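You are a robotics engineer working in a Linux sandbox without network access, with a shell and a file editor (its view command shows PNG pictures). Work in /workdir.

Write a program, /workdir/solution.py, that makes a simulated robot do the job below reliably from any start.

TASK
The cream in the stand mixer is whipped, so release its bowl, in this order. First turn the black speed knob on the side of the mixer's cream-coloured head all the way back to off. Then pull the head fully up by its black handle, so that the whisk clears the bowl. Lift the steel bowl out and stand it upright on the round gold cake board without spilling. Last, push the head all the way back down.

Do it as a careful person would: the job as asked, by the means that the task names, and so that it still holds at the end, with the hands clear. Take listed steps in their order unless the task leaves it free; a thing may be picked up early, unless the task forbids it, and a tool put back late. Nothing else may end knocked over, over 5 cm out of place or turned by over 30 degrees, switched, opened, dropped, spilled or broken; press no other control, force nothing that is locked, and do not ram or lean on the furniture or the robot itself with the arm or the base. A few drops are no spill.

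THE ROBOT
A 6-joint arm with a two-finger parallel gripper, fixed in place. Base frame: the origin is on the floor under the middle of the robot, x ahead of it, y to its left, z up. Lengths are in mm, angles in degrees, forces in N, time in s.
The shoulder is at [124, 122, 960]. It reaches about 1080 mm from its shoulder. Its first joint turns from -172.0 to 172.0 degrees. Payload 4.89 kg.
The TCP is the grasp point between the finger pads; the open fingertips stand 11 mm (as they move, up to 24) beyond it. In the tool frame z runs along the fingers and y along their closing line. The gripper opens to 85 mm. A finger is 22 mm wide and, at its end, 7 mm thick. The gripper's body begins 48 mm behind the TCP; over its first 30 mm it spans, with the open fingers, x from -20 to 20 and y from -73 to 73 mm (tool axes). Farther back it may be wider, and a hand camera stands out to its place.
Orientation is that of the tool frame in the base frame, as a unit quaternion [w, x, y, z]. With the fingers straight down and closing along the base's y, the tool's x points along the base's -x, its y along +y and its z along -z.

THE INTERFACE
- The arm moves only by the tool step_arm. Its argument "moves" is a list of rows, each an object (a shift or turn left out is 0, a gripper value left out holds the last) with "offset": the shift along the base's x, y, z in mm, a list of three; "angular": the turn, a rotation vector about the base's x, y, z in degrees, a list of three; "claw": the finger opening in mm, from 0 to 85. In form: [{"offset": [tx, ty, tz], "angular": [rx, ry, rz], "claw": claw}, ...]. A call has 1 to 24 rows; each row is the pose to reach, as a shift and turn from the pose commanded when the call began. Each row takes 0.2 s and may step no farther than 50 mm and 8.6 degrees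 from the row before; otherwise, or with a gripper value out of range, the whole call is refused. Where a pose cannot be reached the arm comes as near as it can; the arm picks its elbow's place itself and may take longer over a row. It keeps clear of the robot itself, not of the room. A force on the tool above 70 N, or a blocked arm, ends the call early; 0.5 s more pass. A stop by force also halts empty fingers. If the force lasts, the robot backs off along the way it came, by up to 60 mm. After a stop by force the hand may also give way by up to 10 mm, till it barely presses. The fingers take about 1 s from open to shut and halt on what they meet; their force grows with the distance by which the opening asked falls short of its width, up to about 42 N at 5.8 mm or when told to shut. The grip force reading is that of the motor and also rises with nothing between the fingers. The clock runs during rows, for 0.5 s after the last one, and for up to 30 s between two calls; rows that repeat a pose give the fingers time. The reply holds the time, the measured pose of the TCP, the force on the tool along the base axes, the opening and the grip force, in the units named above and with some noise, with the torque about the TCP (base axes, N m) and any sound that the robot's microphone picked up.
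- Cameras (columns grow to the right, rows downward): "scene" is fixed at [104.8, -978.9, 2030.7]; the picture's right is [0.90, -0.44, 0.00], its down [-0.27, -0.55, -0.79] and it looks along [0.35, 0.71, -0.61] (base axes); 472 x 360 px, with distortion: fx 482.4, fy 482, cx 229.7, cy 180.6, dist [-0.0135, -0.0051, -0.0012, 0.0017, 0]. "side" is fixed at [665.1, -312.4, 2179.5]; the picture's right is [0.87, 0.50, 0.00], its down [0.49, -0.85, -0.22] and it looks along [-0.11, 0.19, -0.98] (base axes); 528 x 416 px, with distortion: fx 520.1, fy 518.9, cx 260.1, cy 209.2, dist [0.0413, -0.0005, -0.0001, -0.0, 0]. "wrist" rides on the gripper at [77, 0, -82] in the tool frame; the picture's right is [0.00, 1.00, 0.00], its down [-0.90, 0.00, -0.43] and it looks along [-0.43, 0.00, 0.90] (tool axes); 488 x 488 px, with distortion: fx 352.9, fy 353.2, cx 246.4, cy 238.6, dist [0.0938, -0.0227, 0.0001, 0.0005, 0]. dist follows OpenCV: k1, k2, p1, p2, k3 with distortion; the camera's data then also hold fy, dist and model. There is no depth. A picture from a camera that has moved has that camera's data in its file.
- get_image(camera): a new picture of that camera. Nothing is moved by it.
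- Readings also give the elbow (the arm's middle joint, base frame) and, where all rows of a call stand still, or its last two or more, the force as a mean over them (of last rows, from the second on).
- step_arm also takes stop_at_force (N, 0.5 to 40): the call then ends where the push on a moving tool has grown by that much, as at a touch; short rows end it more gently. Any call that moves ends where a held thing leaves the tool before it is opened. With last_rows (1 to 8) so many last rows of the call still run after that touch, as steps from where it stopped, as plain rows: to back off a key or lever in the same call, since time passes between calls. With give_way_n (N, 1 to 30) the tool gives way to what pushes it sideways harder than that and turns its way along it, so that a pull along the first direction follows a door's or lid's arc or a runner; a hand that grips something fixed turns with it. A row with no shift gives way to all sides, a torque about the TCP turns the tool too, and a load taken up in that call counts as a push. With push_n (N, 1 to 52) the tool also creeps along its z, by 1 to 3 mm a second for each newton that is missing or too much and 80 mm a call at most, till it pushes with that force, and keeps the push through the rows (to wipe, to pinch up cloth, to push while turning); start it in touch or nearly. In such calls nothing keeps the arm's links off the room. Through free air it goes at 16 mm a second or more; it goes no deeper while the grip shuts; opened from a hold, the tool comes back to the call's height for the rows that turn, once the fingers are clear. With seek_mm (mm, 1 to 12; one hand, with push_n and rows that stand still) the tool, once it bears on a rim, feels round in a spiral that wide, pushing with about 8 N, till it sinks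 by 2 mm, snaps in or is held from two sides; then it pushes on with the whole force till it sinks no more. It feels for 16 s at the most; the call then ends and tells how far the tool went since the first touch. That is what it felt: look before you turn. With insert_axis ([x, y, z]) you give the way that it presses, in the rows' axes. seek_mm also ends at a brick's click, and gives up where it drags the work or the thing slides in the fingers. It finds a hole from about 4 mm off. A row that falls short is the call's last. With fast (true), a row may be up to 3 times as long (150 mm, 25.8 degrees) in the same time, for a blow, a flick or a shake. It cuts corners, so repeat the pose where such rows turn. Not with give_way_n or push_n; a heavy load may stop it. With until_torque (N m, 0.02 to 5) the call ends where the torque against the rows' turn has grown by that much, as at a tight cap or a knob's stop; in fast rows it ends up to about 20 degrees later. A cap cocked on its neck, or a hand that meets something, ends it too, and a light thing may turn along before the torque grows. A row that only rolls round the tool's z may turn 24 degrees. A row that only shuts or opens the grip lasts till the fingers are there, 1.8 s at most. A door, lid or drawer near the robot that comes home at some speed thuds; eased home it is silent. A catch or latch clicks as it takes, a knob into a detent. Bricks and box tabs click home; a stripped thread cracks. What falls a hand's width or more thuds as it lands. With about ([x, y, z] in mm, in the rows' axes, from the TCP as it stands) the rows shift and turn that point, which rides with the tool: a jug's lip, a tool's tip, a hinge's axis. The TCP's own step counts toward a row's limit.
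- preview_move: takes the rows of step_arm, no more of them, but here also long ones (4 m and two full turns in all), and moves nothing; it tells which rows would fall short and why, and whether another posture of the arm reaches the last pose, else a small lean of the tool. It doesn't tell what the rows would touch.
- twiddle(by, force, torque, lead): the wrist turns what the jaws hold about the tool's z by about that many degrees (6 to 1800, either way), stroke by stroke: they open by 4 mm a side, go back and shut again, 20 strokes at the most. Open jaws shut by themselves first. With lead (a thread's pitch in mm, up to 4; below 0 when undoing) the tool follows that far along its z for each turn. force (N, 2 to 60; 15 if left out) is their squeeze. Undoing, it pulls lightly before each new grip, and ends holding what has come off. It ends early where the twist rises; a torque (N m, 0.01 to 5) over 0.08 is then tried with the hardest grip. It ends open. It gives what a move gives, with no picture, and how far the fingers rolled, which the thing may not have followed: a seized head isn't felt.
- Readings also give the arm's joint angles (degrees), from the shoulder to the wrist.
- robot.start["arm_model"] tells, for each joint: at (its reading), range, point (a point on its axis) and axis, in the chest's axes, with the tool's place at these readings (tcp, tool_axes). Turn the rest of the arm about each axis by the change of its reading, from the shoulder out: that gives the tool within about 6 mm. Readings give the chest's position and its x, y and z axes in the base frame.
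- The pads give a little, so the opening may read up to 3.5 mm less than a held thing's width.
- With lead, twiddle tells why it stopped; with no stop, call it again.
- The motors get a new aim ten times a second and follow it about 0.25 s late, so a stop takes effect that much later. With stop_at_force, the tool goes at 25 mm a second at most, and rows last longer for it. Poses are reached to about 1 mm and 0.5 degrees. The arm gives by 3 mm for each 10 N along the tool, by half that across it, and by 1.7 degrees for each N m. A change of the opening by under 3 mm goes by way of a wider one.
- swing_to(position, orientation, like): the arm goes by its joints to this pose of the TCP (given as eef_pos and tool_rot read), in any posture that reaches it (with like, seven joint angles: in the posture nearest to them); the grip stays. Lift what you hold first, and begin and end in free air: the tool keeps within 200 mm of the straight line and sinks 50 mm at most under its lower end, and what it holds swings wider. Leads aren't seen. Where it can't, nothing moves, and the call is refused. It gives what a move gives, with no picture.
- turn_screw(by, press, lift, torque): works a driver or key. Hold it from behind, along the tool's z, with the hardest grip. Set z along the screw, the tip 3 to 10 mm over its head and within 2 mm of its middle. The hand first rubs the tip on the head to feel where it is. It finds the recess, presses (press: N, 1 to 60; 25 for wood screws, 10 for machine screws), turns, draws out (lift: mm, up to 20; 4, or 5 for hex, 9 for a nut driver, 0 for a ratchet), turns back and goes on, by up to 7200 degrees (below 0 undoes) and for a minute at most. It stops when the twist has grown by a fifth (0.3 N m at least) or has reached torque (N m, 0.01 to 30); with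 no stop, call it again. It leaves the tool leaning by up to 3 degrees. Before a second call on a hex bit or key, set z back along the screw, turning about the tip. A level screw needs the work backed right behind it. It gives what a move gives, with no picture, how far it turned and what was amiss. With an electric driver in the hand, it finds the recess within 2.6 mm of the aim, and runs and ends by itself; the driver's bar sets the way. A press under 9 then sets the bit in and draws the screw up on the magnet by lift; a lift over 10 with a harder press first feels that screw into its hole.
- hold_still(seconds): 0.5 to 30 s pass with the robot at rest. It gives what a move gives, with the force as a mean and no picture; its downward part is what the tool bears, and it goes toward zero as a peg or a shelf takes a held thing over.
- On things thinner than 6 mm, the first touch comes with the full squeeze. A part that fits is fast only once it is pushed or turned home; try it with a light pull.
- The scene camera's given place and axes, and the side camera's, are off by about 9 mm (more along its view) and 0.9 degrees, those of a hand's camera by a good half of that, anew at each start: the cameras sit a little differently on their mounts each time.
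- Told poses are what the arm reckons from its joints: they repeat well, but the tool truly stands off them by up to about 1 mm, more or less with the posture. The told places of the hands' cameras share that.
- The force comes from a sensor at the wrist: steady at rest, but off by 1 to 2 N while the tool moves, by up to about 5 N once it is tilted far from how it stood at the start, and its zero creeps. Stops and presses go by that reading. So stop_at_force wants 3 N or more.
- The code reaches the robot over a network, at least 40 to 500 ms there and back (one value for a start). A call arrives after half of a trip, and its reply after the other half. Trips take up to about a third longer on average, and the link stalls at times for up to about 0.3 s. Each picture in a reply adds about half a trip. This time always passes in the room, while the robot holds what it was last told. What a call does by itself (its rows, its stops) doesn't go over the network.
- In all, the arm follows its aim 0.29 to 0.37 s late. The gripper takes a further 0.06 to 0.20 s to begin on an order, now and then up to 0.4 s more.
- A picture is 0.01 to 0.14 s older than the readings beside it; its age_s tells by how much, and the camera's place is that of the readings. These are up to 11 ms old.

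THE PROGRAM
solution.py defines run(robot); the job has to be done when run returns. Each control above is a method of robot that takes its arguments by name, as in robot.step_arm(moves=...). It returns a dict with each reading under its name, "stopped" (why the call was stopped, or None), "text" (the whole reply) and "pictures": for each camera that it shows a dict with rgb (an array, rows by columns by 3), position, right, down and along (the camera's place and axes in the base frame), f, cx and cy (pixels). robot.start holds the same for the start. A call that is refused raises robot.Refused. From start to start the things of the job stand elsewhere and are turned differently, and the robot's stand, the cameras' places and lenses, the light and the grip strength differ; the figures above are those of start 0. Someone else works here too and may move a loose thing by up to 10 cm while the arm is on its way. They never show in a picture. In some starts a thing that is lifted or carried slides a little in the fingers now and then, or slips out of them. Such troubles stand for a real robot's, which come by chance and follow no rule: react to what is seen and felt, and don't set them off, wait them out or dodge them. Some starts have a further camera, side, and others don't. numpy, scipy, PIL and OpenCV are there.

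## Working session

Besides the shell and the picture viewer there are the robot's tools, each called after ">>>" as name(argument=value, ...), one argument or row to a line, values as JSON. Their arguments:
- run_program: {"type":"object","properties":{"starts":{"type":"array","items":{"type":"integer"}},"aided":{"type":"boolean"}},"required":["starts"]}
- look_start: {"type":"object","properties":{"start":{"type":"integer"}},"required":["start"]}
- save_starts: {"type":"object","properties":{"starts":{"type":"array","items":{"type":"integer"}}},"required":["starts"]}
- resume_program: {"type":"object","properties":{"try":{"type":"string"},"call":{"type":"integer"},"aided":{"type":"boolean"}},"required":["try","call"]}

Start 0 reads:
t: 0.0
eef_pos: [387.4, -21.0, 1504.3]
tool_rot: [0.001, 0.001, 1.0, 0.0]
wrist_force: [0.0, 0.0, 0.0]
wrist_torque: [0.0, 0.0, 0.0]
gripper_width: 85.1
grip_force: 0.1
joint angles: [-27.8, 7.5, 0.0, 13.9, 21.5, 90.0, -27.7]
elbow: [111.9, -19.9, 1381.0]
chest position: [0.0, -0.1, 960.0]
chest axes: [[1.0, 0.0, 0.0], [0.0, 1.0, 0.0], [0.0, 0.0, 1.0]]
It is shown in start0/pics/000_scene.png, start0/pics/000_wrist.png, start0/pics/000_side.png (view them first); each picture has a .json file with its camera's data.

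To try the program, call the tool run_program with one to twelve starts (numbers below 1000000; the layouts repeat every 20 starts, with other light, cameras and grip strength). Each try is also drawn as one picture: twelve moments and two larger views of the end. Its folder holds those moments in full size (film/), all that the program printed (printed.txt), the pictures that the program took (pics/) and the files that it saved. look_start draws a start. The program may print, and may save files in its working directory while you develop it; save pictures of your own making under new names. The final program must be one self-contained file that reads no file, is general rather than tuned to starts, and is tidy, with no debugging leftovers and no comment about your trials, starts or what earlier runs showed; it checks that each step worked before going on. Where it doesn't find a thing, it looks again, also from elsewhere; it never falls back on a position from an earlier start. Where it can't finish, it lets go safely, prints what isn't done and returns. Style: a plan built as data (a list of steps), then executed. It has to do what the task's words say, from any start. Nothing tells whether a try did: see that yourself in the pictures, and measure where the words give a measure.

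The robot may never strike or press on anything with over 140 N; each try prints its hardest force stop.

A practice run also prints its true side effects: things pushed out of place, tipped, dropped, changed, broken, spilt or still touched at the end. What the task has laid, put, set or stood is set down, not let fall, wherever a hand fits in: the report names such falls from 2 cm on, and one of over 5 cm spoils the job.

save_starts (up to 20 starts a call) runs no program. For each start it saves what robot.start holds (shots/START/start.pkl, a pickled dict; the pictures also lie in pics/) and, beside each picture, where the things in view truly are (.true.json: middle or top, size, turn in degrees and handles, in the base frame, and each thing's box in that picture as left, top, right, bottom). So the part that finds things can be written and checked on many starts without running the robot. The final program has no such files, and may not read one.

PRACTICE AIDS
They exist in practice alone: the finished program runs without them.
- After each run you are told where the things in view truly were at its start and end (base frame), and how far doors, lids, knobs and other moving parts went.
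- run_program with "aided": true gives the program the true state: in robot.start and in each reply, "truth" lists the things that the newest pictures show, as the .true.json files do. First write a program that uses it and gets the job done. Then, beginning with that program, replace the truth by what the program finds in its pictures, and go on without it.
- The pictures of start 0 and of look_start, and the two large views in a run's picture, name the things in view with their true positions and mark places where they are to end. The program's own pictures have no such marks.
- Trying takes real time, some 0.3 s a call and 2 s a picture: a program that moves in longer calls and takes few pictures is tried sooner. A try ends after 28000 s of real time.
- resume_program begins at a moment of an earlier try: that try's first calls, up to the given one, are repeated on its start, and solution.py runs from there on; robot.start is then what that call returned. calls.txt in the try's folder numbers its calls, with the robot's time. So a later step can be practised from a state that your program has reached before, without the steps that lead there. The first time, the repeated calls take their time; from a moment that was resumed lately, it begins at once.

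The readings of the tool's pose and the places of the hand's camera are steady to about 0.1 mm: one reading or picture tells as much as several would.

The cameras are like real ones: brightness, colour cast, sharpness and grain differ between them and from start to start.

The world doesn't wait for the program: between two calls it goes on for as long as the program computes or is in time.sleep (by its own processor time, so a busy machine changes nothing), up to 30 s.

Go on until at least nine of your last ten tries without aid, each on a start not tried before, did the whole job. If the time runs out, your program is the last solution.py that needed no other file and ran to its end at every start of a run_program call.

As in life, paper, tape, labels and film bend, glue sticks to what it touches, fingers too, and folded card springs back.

```bash
cd /workdir; ls -laR . | head -60; cat start0/pics/*.json; nproc; python3 -c "import cv2, scipy, numpy; print(cv2.__version__, scipy.__version__, numpy.__version__)"; pip list 2>/dev/null
```

```text
.:
total 16
drwxr-xr-x  4 agent agent 4096 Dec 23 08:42 .
drwxr-xr-x 22 root  root  4096 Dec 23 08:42 ..
drwxr-xr-x  2 agent agent 4096 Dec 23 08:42 pics
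drwxr-xr-x  3 agent agent 4096 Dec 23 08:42 start0

./pics:
total 8
drwxr-xr-x 2 agent agent 4096 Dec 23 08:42 .
drwxr-xr-x 4 agent agent 4096 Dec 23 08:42 ..

./start0:
total 12
drwxr-xr-x 3 agent agent 4096 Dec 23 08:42 .
drwxr-xr-x 4 agent agent 4096 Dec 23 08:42 ..
drwxr-xr-x 2 agent agent 4096 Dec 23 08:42 pics

./start0/pics:
total 828
drwxr-xr-x 2 agent agent   4096 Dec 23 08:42 .
drwxr-xr-x 3 agent agent   4096 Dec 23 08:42 ..
-rw-r--r-- 1 agent agent    276 Jan  1  1970 000_scene.json
-rw-r--r-- 1 agent agent 243880 Jan  1  1970 000_scene.png
-rw-r--r-- 1 agent agent    272 Jan  1  1970 000_side.json
-rw-r--r-- 1 agent agent 293980 Jan  1  1970 000_side.png
-rw-r--r-- 1 agent agent    273 Jan  1  1970 000_wrist.json
-rw-r--r-- 1 agent agent 285607 Jan  1  1970 000_wrist.png
{"position": [104.8, -978.9, 2030.7], "right": [0.8971, -0.4419, 0.0], "down": [-0.269, -0.5461, -0.7934], "along": [0.3506, 0.7117, -0.6087], "f": 482.4, "cx": 229.7, "cy": 180.6, "fy": 482.0, "dist": [-0.0135, -0.0051, -0.0012, 0.0017, 0], "model": "radial", "age_s": 0.096}{"position": [665.1, -312.4, 2179.5], "right": [0.8672, 0.498, 0.0], "down": [0.4863, -0.8468, -0.2154], "along": [-0.1073, 0.1868, -0.9765], "f": 520.1, "cx": 260.1, "cy": 209.2, "fy": 518.9, "dist": [0.0413, -0.0005, -0.0001, -0.0, 0], "model": "radial", "age_s": 0.057}{"position": [310.4, -20.8, 1586.5], "right": [0.0043, 1.0, -0.0005], "down": [0.9021, -0.0036, 0.4316], "along": [0.4316, -0.0023, -0.9021], "f": 352.9, "cx": 246.4, "cy": 238.6, "fy": 353.2, "dist": [0.0938, -0.0227, 0.0001, 0.0005, 0], "model": "radial", "age_s": 0.018}2
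4.12.0 1.16.1 2.3.5
```

View /workdir/start0/pics/000_scene.png

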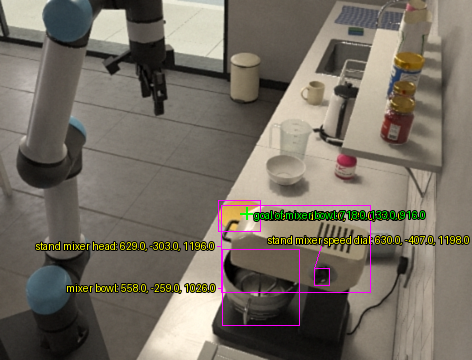

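View /workdir/start0/pics/000_wrist.png

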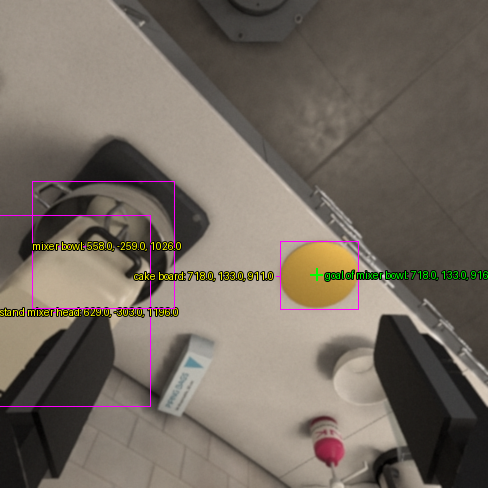

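View /workdir/start0/pics/000_side.png

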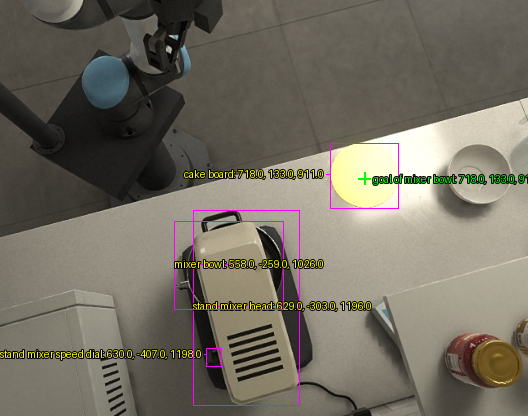

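>>> save_starts(
  starts=[0,1,2,3,4,5,6,7,8,9,10,11,12,13,14,15,16,17,18,19],
)

```text
shots/0: start.pkl, pics/000_scene.true.json, pics/000_wrist.true.json, pics/000_side.true.json
shots/1: start.pkl, pics/000_scene.true.json, pics/000_wrist.true.json, pics/000_side.true.json
shots/2: start.pkl, pics/000_scene.true.json, pics/000_wrist.true.json, pics/000_side.true.json
shots/3: start.pkl, pics/000_scene.true.json, pics/000_wrist.true.json, pics/000_side.true.json
shots/4: start.pkl, pics/000_scene.true.json, pics/000_wrist.true.json, pics/000_side.true.json
shots/5: start.pkl, pics/000_scene.true.json, pics/000_wrist.true.json, pics/000_side.true.json
shots/6: start.pkl, pics/000_scene.true.json, pics/000_wrist.true.json, pics/000_side.true.json
shots/7: start.pkl, pics/000_scene.true.json, pics/000_wrist.true.json, pics/000_side.true.json
shots/8: start.pkl, pics/000_scene.true.json, pics/000_wrist.true.json, pics/000_side.true.json
shots/9: start.pkl, pics/000_scene.true.json, pics/000_wrist.true.json, pics/000_side.true.json
shots/10: start.pkl, pics/000_scene.true.json, pics/000_wrist.true.json, pics/000_side.true.json
shots/11: start.pkl, pics/000_scene.true.json, pics/000_wrist.true.json, pics/000_side.true.json
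shots/12: start.pkl, pics/000_scene.true.json, pics/000_wrist.true.json, pics/000_side.true.json
shots/13: start.pkl, pics/000_scene.true.json, pics/000_wrist.true.json, pics/000_side.true.json
shots/14: start.pkl, pics/000_scene.true.json, pics/000_wrist.true.json, pics/000_side.true.json
shots/15: start.pkl, pics/000_scene.true.json, pics/000_wrist.true.json, pics/000_side.true.json
shots/16: start.pkl, pics/000_scene.true.json, pics/000_wrist.true.json, pics/000_side.true.json
shots/17: start.pkl, pics/000_scene.true.json, pics/000_wrist.true.json, pics/000_side.true.json
shots/18: start.pkl, pics/000_scene.true.json, pics/000_wrist.true.json, pics/000_side.true.json
shots/19: start.pkl, pics/000_scene.true.json, pics/000_wrist.true.json, pics/000_side.true.json
```

```bash
cd /workdir; ls shots/0 shots/0/pics; cat shots/0/pics/000_wrist.true.json; echo; cat shots/0/pics/000_scene.true.json; echo; python3 -c "
import pickle
d=pickle.load(open('shots/0/start.pkl','rb'))
for k,v in d.items():
    if k=='pictures':
        for c,p in v.items():
            print(c,{a:(b if a!='rgb' else b.shape) for a,b in p.items()})
    else: print(k,v)
"
```

```text
shots/0:
pics
start.pkl

shots/0/pics:
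000_scene.json
000_scene.png
000_scene.true.json
000_side.json
000_side.png
000_side.true.json
000_wrist.json
000_wrist.png
000_wrist.true.json
{"time_s": 0.0, "things": [{"name": "stand mixer speed dial", "centre": [630.0, -407.0, 1198.0], "handles": [[630.0, -406.0, 1198.0]], "moves": "turns", "axis": [0.71, 0.71, 0.0], "pivot": [637.0, -399.0, 1198.0], "now": 40.0, "shut_open": [0.0, 120.0]}, {"name": "stand mixer head", "centre": [629.0, -303.0, 1196.0], "handles": [[503.0, -178.0, 1198.0]], "moves": "turns", "axis": [0.71, 0.71, 0.0], "pivot": [716.0, -391.0, 1142.0], "now": -0.0, "shut_open": [0.0, 50.0], "box": [-8, 215, 150, 406]}, {"name": "mixer bowl", "centre": [558.0, -259.0, 1026.0], "size": [237.0, 200.0, 150.0], "yaw": -135.0, "tilt": 0, "foot_top_z": [950.0, 1101.0], "handles": [[479.0, -338.0, 1050.0]], "box": [32, 181, 174, 308]}, {"name": "cake board", "centre": [718.0, 133.0, 911.0], "size": [170.0, 170.0, 3.0], "yaw": 180.0, "tilt": 0, "foot_top_z": [910.0, 913.0], "box": [280, 241, 358, 309]}]}
{"time_s": 0.0, "things": [{"name": "stand mixer speed dial", "centre": [630.0, -407.0, 1198.0], "handles": [[630.0, -406.0, 1198.0]], "moves": "turns", "axis": [0.71, 0.71, 0.0], "pivot": [637.0, -399.0, 1198.0], "now": 40.0, "shut_open": [0.0, 120.0], "box": [314, 268, 329, 285]}, {"name": "stand mixer head", "centre": [629.0, -303.0, 1196.0], "handles": [[503.0, -178.0, 1198.0]], "moves": "turns", "axis": [0.71, 0.71, 0.0], "pivot": [716.0, -391.0, 1142.0], "now": -0.0, "shut_open": [0.0, 50.0], "box": [221, 205, 370, 292]}, {"name": "mixer bowl", "centre": [558.0, -259.0, 1026.0], "size": [237.0, 200.0, 150.0], "yaw": -135.0, "tilt": 0, "foot_top_z": [950.0, 1101.0], "handles": [[479.0, -338.0, 1050.0]], "box": [222, 249, 299, 325]}, {"name": "cake board",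 "centre": [718.0, 133.0, 911.0], "size": [170.0, 170.0, 3.0], "yaw": 180.0, "tilt": 0, "foot_top_z": [910.0, 913.0], "box": [218, 200, 260, 231]}]}
stopped None
text t: 0.0
eef_pos: [387.4, -21.0, 1504.3]
tool_rot: [0.001, 0.001, 1.0, 0.0]
wrist_force: [0.0, 0.0, 0.0]
wrist_torque: [0.0, 0.0, 0.0]
gripper_width: 85.1
grip_force: 0.1
joint angles: [-27.8, 7.5, 0.0, 13.9, 21.5, 90.0, -27.7]
elbow: [111.9, -19.9, 1381.0]
chest position: [0.0, -0.1, 960.0]
chest axes: [[1.0, 0.0, 0.0], [0.0, 1.0, 0.0], [0.0, 0.0, 1.0]]
t 0.0
eef_pos [387.4, -21.0, 1504.3]
tool_rot [0.001, 0.001, 1.0, 0.0]
wrist_force [0.0, 0.0, 0.0]
wrist_torque [0.0, 0.0, 0.0]
gripper_width 85.1
grip_force 0.1
joint angles [-27.8, 7.5, 0.0, 13.9, 21.5, 90.0, -27.7]
elbow [111.9, -19.9, 1381.0]
chest position [0.0, -0.1, 960.0]
chest axes [[1.0, 0.0, 0.0], [0.0, 1.0, 0.0], [0.0, 0.0, 1.0]]
scene {'position': array([ 104.8, -978.9, 2030.7]), 'right': array([ 0.8971, -0.4419,  0.    ]), 'down': array([-0.269 , -0.5461, -0.7934]), 'along': array([ 0.3506,  0.7117, -0.6087]), 'f': 482.4, 'cx': 229.7, 'cy': 180.6, 'fy': 482.0, 'dist': array([-0.0135, -0.0051, -0.0012,  0.0017,  0.    ]), 'model': 'radial', 'age_s': 0.096, 'rgb': (360, 472, 3)}
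wrist {'position': array([ 310.4,  -20.8, 1586.5]), 'right': array([ 4.3e-03,  1.0e+00, -5.0e-04]), 'down': array([ 0.9021, -0.0036,  0.4316]), 'along': array([ 0.4316, -0.0023, -0.9021]), 'f': 352.9, 'cx': 246.4, 'cy': 238.6, 'fy': 353.2, 'dist': array([ 0.0938, -0.0227,  0.0001,  0.0005,  0.    ]), 'model': 'radial', 'age_s': 0.018, 'rgb': (488, 488, 3)}
side {'position': array([ 665.1, -312.4, 2179.5]), 'right': array([0.8672, 0.498 , 0.    ]), 'down': array([ 0.4863, -0.8468, -0.2154]), 'along': array([-0.1073,  0.1868, -0.9765]), 'f': 520.1, 'cx': 260.1, 'cy': 209.2, 'fy': 518.9, 'dist': array([ 0.0413, -0.0005, -0.0001, -0.    ,  0.    ]), 'model': 'radial', 'age_s': 0.057, 'rgb': (416, 528, 3)}
arm_model {'at': [-27.8, 7.52, 0.0, 13.92, 21.52, 89.96, -27.67], 'range': [[-170.0, 170.0], [-95.0, 112.0], [0.0, 0.0], [2.0, 164.0], [-66.0, 273.0], [-170.0, 170.0], [-175.0, 175.0]], 'point': [[60.0, 0.0, 0.0], [124.4, 122.1, 0.0], [124.4, 122.1, 0.0], [112.4, -19.7, 421.3], [239.2, -86.6, 786.2], [298.4, 25.8, 786.2], [387.0, -20.9, 686.4]], 'axis': [[0.0, 0.0, 1.0], [0.4664, 0.8846, 0.0], [0.0, 0.0, 0.0], [0.4664, 0.8846, 0.0], [-0.4664, -0.8846, 0.0], [-0.8846, 0.4664, -0.0015], [0.0016, -0.0001, -1.0]], 'slides': [False, False, False, False, False, False, False], 'tcp': [387.3, -20.9, 544.3], 'tool_axes': [[-1.0, 0.0022, -0.0016], [0.0022, 1.0, -0.0001], [0.0016, -0.0001, -1.0]]}
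```

```bash
cd /workdir; cat > summ.py <<'E'
import pickle, json, glob, numpy as np
for s in range(20):
    d=pickle.load(open(f'shots/{s}/start.pkl','rb'))
    T={}
    for f in glob.glob(f'shots/{s}/pics/*.true.json'):
        for t in json.load(open(f))['things']: T[t['name']]=t
    k=T['stand mixer speed dial'];h=T['stand mixer head'];b=T['mixer bowl'];c=T['cake board']
    print(s,'eef',d['eef_pos'],d['tool_rot'],'sh',d['arm_model']['point'][1],d['chest position'],list(d['pictures']), [n for n in T if n not in('stand mixer speed dial','stand mixer head','mixer bowl','cake board')])
    print('   dial',k['centre'],k['axis'],k['pivot'],k['now'],k['shut_open'])
    print('   head',h['centre'],h['handles'],h['axis'],h['pivot'],h['now'],h['shut_open'])
    print('   bowl',b['centre'],b['size'],b['yaw'],b['foot_top_z'],b.get('handles'),' board',c['centre'],c['size'])
E
python3 summ.py
python3 - <<'E'
from PIL import Image
import os
os.chdir('/workdir')
for cam,(c,r) in dict(wrist=(4,3),scene=(4,3),side=(4,3)).items():
  for part in (0,1):
    ims=[Image.open(f'shots/{s}/pics/000_{cam}.png') for s in range(part*10,part*10+10)]
    w=max(i.width for i in ims);h=max(i.height for i in ims)
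    M=Image.new('RGB',(w*c,h*r))
    for i,im in enumerate(ims): M.paste(im,(i%c*w,i//c*h))
    M.save(f'pics/m_{cam}{part}.png')
E
```

```text
0 eef [387.4, -21.0, 1504.3] [0.001, 0.001, 1.0, 0.0] sh [124.4, 122.1, 0.0] [0.0, -0.1, 960.0] ['scene', 'wrist', 'side'] []
   dial [630.0, -407.0, 1198.0] [0.71, 0.71, 0.0] [637.0, -399.0, 1198.0] 40.0 [0.0, 120.0]
   head [629.0, -303.0, 1196.0] [[503.0, -178.0, 1198.0]] [0.71, 0.71, 0.0] [716.0, -391.0, 1142.0] -0.0 [0.0, 50.0]
   bowl [558.0, -259.0, 1026.0] [237.0, 200.0, 150.0] -135.0 [950.0, 1101.0] [[479.0, -338.0, 1050.0]]  board [718.0, 133.0, 911.0] [170.0, 170.0, 3.0]
1 eef [375.9, 200.2, 1230.3] [0.001, -0.001, 1.0, -0.001] sh [32.7, 135.3, 0.0] [0.1, -0.1, 960.1] ['scene', 'wrist', 'side'] []
   dial [700.0, -407.0, 1198.0] [0.71, 0.71, 0.0] [708.0, -399.0, 1198.0] 40.0 [0.0, 120.0]
   head [699.0, -303.0, 1196.0] [[574.0, -178.0, 1198.0]] [0.71, 0.71, 0.0] [787.0, -391.0, 1142.0] -0.0 [0.0, 50.0]
   bowl [629.0, -259.0, 1026.0] [237.0, 200.0, 150.0] -135.0 [950.0, 1101.0] [[550.0, -338.0, 1050.0]]  board [806.0, 49.0, 911.0] [170.0, 170.0, 3.0]
2 eef [366.4, 127.7, 1504.0] [0.0, 0.0, 1.0, 0.0] sh [62.8, 138.0, 0.0] [0.0, 0.1, 960.1] ['scene', 'wrist', 'side'] []
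   dial [630.0, -407.0, 1198.0] [0.71, 0.71, 0.0] [637.0, -399.0, 1198.0] 40.0 [0.0, 120.0]
   head [629.0, -303.0, 1196.0] [[503.0, -178.0, 1198.0]] [0.71, 0.71, 0.0] [716.0, -391.0, 1142.0] -0.0 [0.0, 50.0]
   bowl [558.0, -259.0, 1026.0] [237.0, 200.0, 150.0] -135.0 [950.0, 1101.0] [[479.0, -338.0, 1050.0]]  board [745.0, 98.0, 911.0] [170.0, 170.0, 3.0]
3 eef [362.2, -139.3, 1504.1] [0.0, 0.0, 1.0, 0.0] sh [163.3, 91.5, 0.0] [-0.1, 0.0, 959.8] ['scene', 'wrist', 'side'] []
   dial [700.0, -407.0, 1198.0] [0.71, 0.71, 0.0] [708.0, -399.0, 1198.0] 40.0 [0.0, 120.0]
   head [699.0, -303.0, 1196.0] [[574.0, -178.0, 1198.0]] [0.71, 0.71, 0.0] [787.0, -391.0, 1142.0] -0.0 [0.0, 50.0]
   bowl [629.0, -259.0, 1026.0] [237.0, 200.0, 150.0] -135.0 [950.0, 1101.0] [[550.0, -338.0, 1050.0]]  board [856.0, 59.0, 911.0] [170.0, 170.0, 3.0]
4 eef [368.9, -119.6, 1503.9] [0.0, 0.001, 1.0, 0.0] sh [157.7, 97.5, 0.0] [0.1, 0.1, 960.0] ['scene', 'wrist', 'side'] []
   dial [665.0, -372.0, 1198.0] [0.71, 0.71, 0.0] [673.0, -364.0, 1198.0] 40.0 [0.0, 120.0]
   head [664.0, -268.0, 1196.0] [[539.0, -143.0, 1198.0]] [0.71, 0.71, 0.0] [752.0, -356.0, 1142.0] -0.0 [0.0, 50.0]
   bowl [594.0, -224.0, 1026.0] [237.0, 200.0, 150.0] -135.0 [950.0, 1101.0] [[515.0, -303.0, 1050.0]]  board [864.0, 61.0, 911.0] [170.0, 170.0, 3.0]
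5 eef [317.1, -223.6, 1504.0] [-0.001, 0.0, 1.0, 0.001] sh [184.2, 60.2, 0.0] [-0.1, 0.0, 960.0] ['scene', 'wrist', 'side'] []
   dial [700.0, -407.0, 1198.0] [0.71, 0.71, 0.0] [708.0, -399.0, 1198.0] 40.0 [0.0, 120.0]
   head [699.0, -303.0, 1196.0] [[574.0, -178.0, 1198.0]] [0.71, 0.71, 0.0] [787.0, -391.0, 1142.0] -0.0 [0.0, 50.0]
   bowl [629.0, -259.0, 1026.0] [237.0, 200.0, 150.0] -135.0 [950.0, 1101.0] [[550.0, -338.0, 1050.0]]  board [875.0, 91.0, 911.0] [170.0, 170.0, 3.0]
6 eef [350.6, -166.3, 1504.2] [0.0, 0.0, 1.0, 0.0] sh [170.8, 82.3, 0.0] [-0.1, -0.0, 959.9] ['scene', 'wrist', 'side'] []
   dial [736.0, -372.0, 1198.0] [0.71, 0.71, 0.0] [744.0, -364.0, 1198.0] 40.0 [0.0, 120.0]
   head [735.0, -268.0, 1196.0] [[610.0, -143.0, 1198.0]] [0.71, 0.71, 0.0] [822.0, -356.0, 1142.0] -0.0 [0.0, 50.0]
   bowl [664.0, -224.0, 1026.0] [237.0, 200.0, 150.0] -135.0 [950.0, 1101.0] [[585.0, -303.0, 1050.0]]  board [822.0, 37.0, 911.0] [170.0, 170.0, 3.0]
7 eef [385.0, -48.0, 1504.0] [0.0, 0.0, 1.0, 0.0] sh [134.1, 116.4, 0.0] [-0.1, -0.1, 960.0] ['scene', 'wrist', 'side'] []
   dial [665.0, -301.0, 1198.0] [0.71, 0.71, 0.0] [673.0, -293.0, 1198.0] 40.0 [0.0, 120.0]
   head [664.0, -197.0, 1196.0] [[539.0, -72.0, 1198.0]] [0.71, 0.71, 0.0] [752.0, -285.0, 1142.0] -0.0 [0.0, 50.0]
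   bowl [594.0, -153.0, 1026.0] [237.0, 200.0, 150.0] -135.0 [950.0, 1101.0] [[515.0, -232.0, 1050.0]]  board [800.0, 282.0, 911.0] [170.0, 170.0, 3.0]
8 eef [355.1, 154.4, 1504.3] [0.0, -0.001, 1.0, 0.0] sh [50.6, 137.7, 0.0] [-0.1, 0.1, 959.9] ['scene', 'wrist', 'side'] []
   dial [665.0, -372.0, 1198.0] [0.71, 0.71, 0.0] [673.0, -364.0, 1198.0] 40.0 [0.0, 120.0]
   head [664.0, -268.0, 1196.0] [[539.0, -143.0, 1198.0]] [0.71, 0.71, 0.0] [752.0, -356.0, 1142.0] -0.0 [0.0, 50.0]
   bowl [594.0, -224.0, 1026.0] [237.0, 200.0, 150.0] -135.0 [950.0, 1101.0] [[515.0, -303.0, 1050.0]]  board [773.0, 23.0, 911.0] [170.0, 170.0, 3.0]
9 eef [376.4, 198.1, 1229.5] [0.0, 0.0, 1.0, 0.0] sh [33.7, 135.5, 0.0] [-0.0, 0.1, 960.1] ['scene', 'wrist', 'side'] []
   dial [700.0, -407.0, 1198.0] [0.71, 0.71, 0.0] [708.0, -399.0, 1198.0] 40.0 [0.0, 120.0]
   head [699.0, -303.0, 1196.0] [[574.0, -178.0, 1198.0]] [0.71, 0.71, 0.0] [787.0, -391.0, 1142.0] -0.0 [0.0, 50.0]
   bowl [629.0, -259.0, 1026.0] [237.0, 200.0, 150.0] -135.0 [950.0, 1101.0] [[550.0, -338.0, 1050.0]]  board [888.0, -10.0, 911.0] [170.0, 170.0, 3.0]
10 eef [377.3, 194.5, 1229.3] [0.0, 0.0, 1.0, 0.0] sh [35.1, 135.7, 0.0] [-0.2, -0.1, 960.1] ['scene', 'wrist', 'side'] []
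   dial [594.0, -372.0, 1198.0] [0.71, 0.71, 0.0] [602.0, -364.0, 1198.0] 40.0 [0.0, 120.0]
   head [593.0, -268.0, 1196.0] [[468.0, -143.0, 1198.0]] [0.71, 0.71, 0.0] [681.0, -356.0, 1142.0] -0.0 [0.0, 50.0]
   bowl [523.0, -224.0, 1026.0] [237.0, 200.0, 150.0] -135.0 [950.0, 1101.0] [[444.0, -303.0, 1050.0]]  board [672.0, 18.0, 911.0] [170.0, 170.0, 3.0]
11 eef [382.7, 60.7, 1503.6] [-0.002, 0.0, 1.0, 0.001] sh [92.1, 134.2, 0.0] [0.1, 0.1, 960.0] ['scene', 'wrist', 'side'] []
   dial [665.0, -372.0, 1198.0] [0.71, 0.71, 0.0] [673.0, -364.0, 1198.0] 40.0 [0.0, 120.0]
   head [664.0, -268.0, 1196.0] [[539.0, -143.0, 1198.0]] [0.71, 0.71, 0.0] [752.0, -356.0, 1142.0] -0.0 [0.0, 50.0]
   bowl [594.0, -224.0, 1026.0] [237.0, 200.0, 150.0] -135.0 [950.0, 1101.0] [[515.0, -303.0, 1050.0]]  board [916.0, 77.0, 911.0] [170.0, 170.0, 3.0]
12 eef [317.9, -222.3, 1504.2] [0.0, 0.0, 1.0, 0.0] sh [184.0, 60.6, 0.0] [0.1, 0.1, 960.0] ['scene', 'wrist', 'side'] []
   dial [630.0, -407.0, 1198.0] [0.71, 0.71, 0.0] [637.0, -399.0, 1198.0] 40.0 [0.0, 120.0]
   head [629.0, -303.0, 1196.0] [[503.0, -178.0, 1198.0]] [0.71, 0.71, 0.0] [716.0, -391.0, 1142.0] -0.0 [0.0, 50.0]
   bowl [558.0, -259.0, 1026.0] [237.0, 200.0, 150.0] -135.0 [950.0, 1101.0] [[479.0, -338.0, 1050.0]]  board [678.0, 93.0, 911.0] [170.0, 170.0, 3.0]
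13 eef [375.5, 204.5, 1229.1] [0.0, -0.001, 1.0, 0.0] sh [31.1, 134.9, 0.0] [0.3, -0.2, 959.8] ['scene', 'wrist', 'side'] []
   dial [700.0, -407.0, 1198.0] [0.71, 0.71, 0.0] [708.0, -399.0, 1198.0] 40.0 [0.0, 120.0]
   head [699.0, -303.0, 1196.0] [[574.0, -178.0, 1198.0]] [0.71, 0.71, 0.0] [787.0, -391.0, 1142.0] -0.0 [0.0, 50.0]
   bowl [629.0, -259.0, 1026.0] [237.0, 200.0, 150.0] -135.0 [950.0, 1101.0] [[550.0, -338.0, 1050.0]]  board [865.0, 89.0, 911.0] [170.0, 170.0, 3.0]
14 eef [376.3, 200.5, 1230.4] [0.002, 0.001, 1.0, -0.001] sh [32.6, 135.3, 0.0] [0.0, -0.0, 960.1] ['scene', 'wrist', 'side'] []
   dial [700.0, -407.0, 1198.0] [0.71, 0.71, 0.0] [708.0, -399.0, 1198.0] 40.0 [0.0, 120.0]
   head [699.0, -303.0, 1196.0] [[574.0, -178.0, 1198.0]] [0.71, 0.71, 0.0] [787.0, -391.0, 1142.0] -0.0 [0.0, 50.0]
   bowl [629.0, -259.0, 1026.0] [237.0, 200.0, 150.0] -135.0 [950.0, 1101.0] [[550.0, -338.0, 1050.0]]  board [729.0, 76.0, 911.0] [170.0, 170.0, 3.0]
15 eef [296.4, -250.3, 1504.0] [0.0, 0.0, 1.0, 0.0] sh [189.3, 48.2, 0.0] [-0.0, -0.0, 960.1] ['scene', 'wrist', 'side'] []
   dial [665.0, -301.0, 1198.0] [0.71, 0.71, 0.0] [673.0, -293.0, 1198.0] 40.0 [0.0, 120.0]
   head [664.0, -197.0, 1196.0] [[539.0, -72.0, 1198.0]] [0.71, 0.71, 0.0] [752.0, -285.0, 1142.0] -0.0 [0.0, 50.0]
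   bowl [594.0, -153.0, 1026.0] [237.0, 200.0, 150.0] -135.0 [950.0, 1101.0] [[515.0, -232.0, 1050.0]]  board [837.0, 175.0, 911.0] [170.0, 170.0, 3.0]
16 eef [386.8, 22.9, 1503.5] [-0.002, -0.002, 1.0, -0.001] sh [107.4, 129.6, 0.0] [0.1, 0.1, 959.8] ['scene', 'wrist', 'side'] []
   dial [700.0, -336.0, 1198.0] [0.71, 0.71, 0.0] [708.0, -328.0, 1198.0] 40.0 [0.0, 120.0]
   head [699.0, -232.0, 1196.0] [[574.0, -108.0, 1198.0]] [0.71, 0.71, 0.0] [787.0, -320.0, 1142.0] -0.0 [0.0, 50.0]
   bowl [629.0, -188.0, 1026.0] [237.0, 200.0, 150.0] -135.0 [950.0, 1101.0] [[550.0, -267.0, 1050.0]]  board [765.0, 181.0, 911.0] [170.0, 170.0, 3.0]
17 eef [380.9, -74.6, 1503.8] [-0.001, 0.0, 1.0, 0.0] sh [143.2, 110.1, 0.0] [0.0, 0.1, 960.0] ['scene', 'wrist', 'side'] []
   dial [665.0, -301.0, 1198.0] [0.71, 0.71, 0.0] [673.0, -293.0, 1198.0] 40.0 [0.0, 120.0]
   head [664.0, -197.0, 1196.0] [[539.0, -72.0, 1198.0]] [0.71, 0.71, 0.0] [752.0, -285.0, 1142.0] -0.0 [0.0, 50.0]
   bowl [594.0, -153.0, 1026.0] [237.0, 200.0, 150.0] -135.0 [950.0, 1101.0] [[515.0, -232.0, 1050.0]]  board [812.0, 85.0, 911.0] [170.0, 170.0, 3.0]
18 eef [289.1, -258.7, 1503.9] [0.0, 0.001, 1.0, 0.0] sh [190.7, 44.3, 0.0] [0.0, -0.1, 960.1] ['scene', 'wrist', 'side'] []
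   dial [736.0, -372.0, 1198.0] [0.71, 0.71, 0.0] [744.0, -364.0, 1198.0] 40.0 [0.0, 120.0]
   head [735.0, -268.0, 1196.0] [[610.0, -143.0, 1198.0]] [0.71, 0.71, 0.0] [822.0, -356.0, 1142.0] -0.0 [0.0, 50.0]
   bowl [664.0, -224.0, 1026.0] [237.0, 200.0, 150.0] -135.0 [950.0, 1101.0] [[585.0, -303.0, 1050.0]]  board [792.0, 58.0, 911.0] [170.0, 170.0, 3.0]
19 eef [373.6, 106.0, 1503.9] [0.0, 0.0, 1.0, 0.0] sh [72.5, 137.4, 0.0] [-0.1, 0.0, 959.9] ['scene', 'wrist', 'side'] []
   dial [736.0, -372.0, 1198.0] [0.71, 0.71, 0.0] [744.0, -364.0, 1198.0] 40.0 [0.0, 120.0]
   head [735.0, -268.0, 1196.0] [[610.0, -143.0, 1198.0]] [0.71, 0.71, 0.0] [822.0, -356.0, 1142.0] -0.0 [0.0, 50.0]
   bowl [664.0, -224.0, 1026.0] [237.0, 200.0, 150.0] -135.0 [950.0, 1101.0] [[585.0, -303.0, 1050.0]]  board [881.0, 27.0, 911.0] [170.0, 170.0, 3.0]
```

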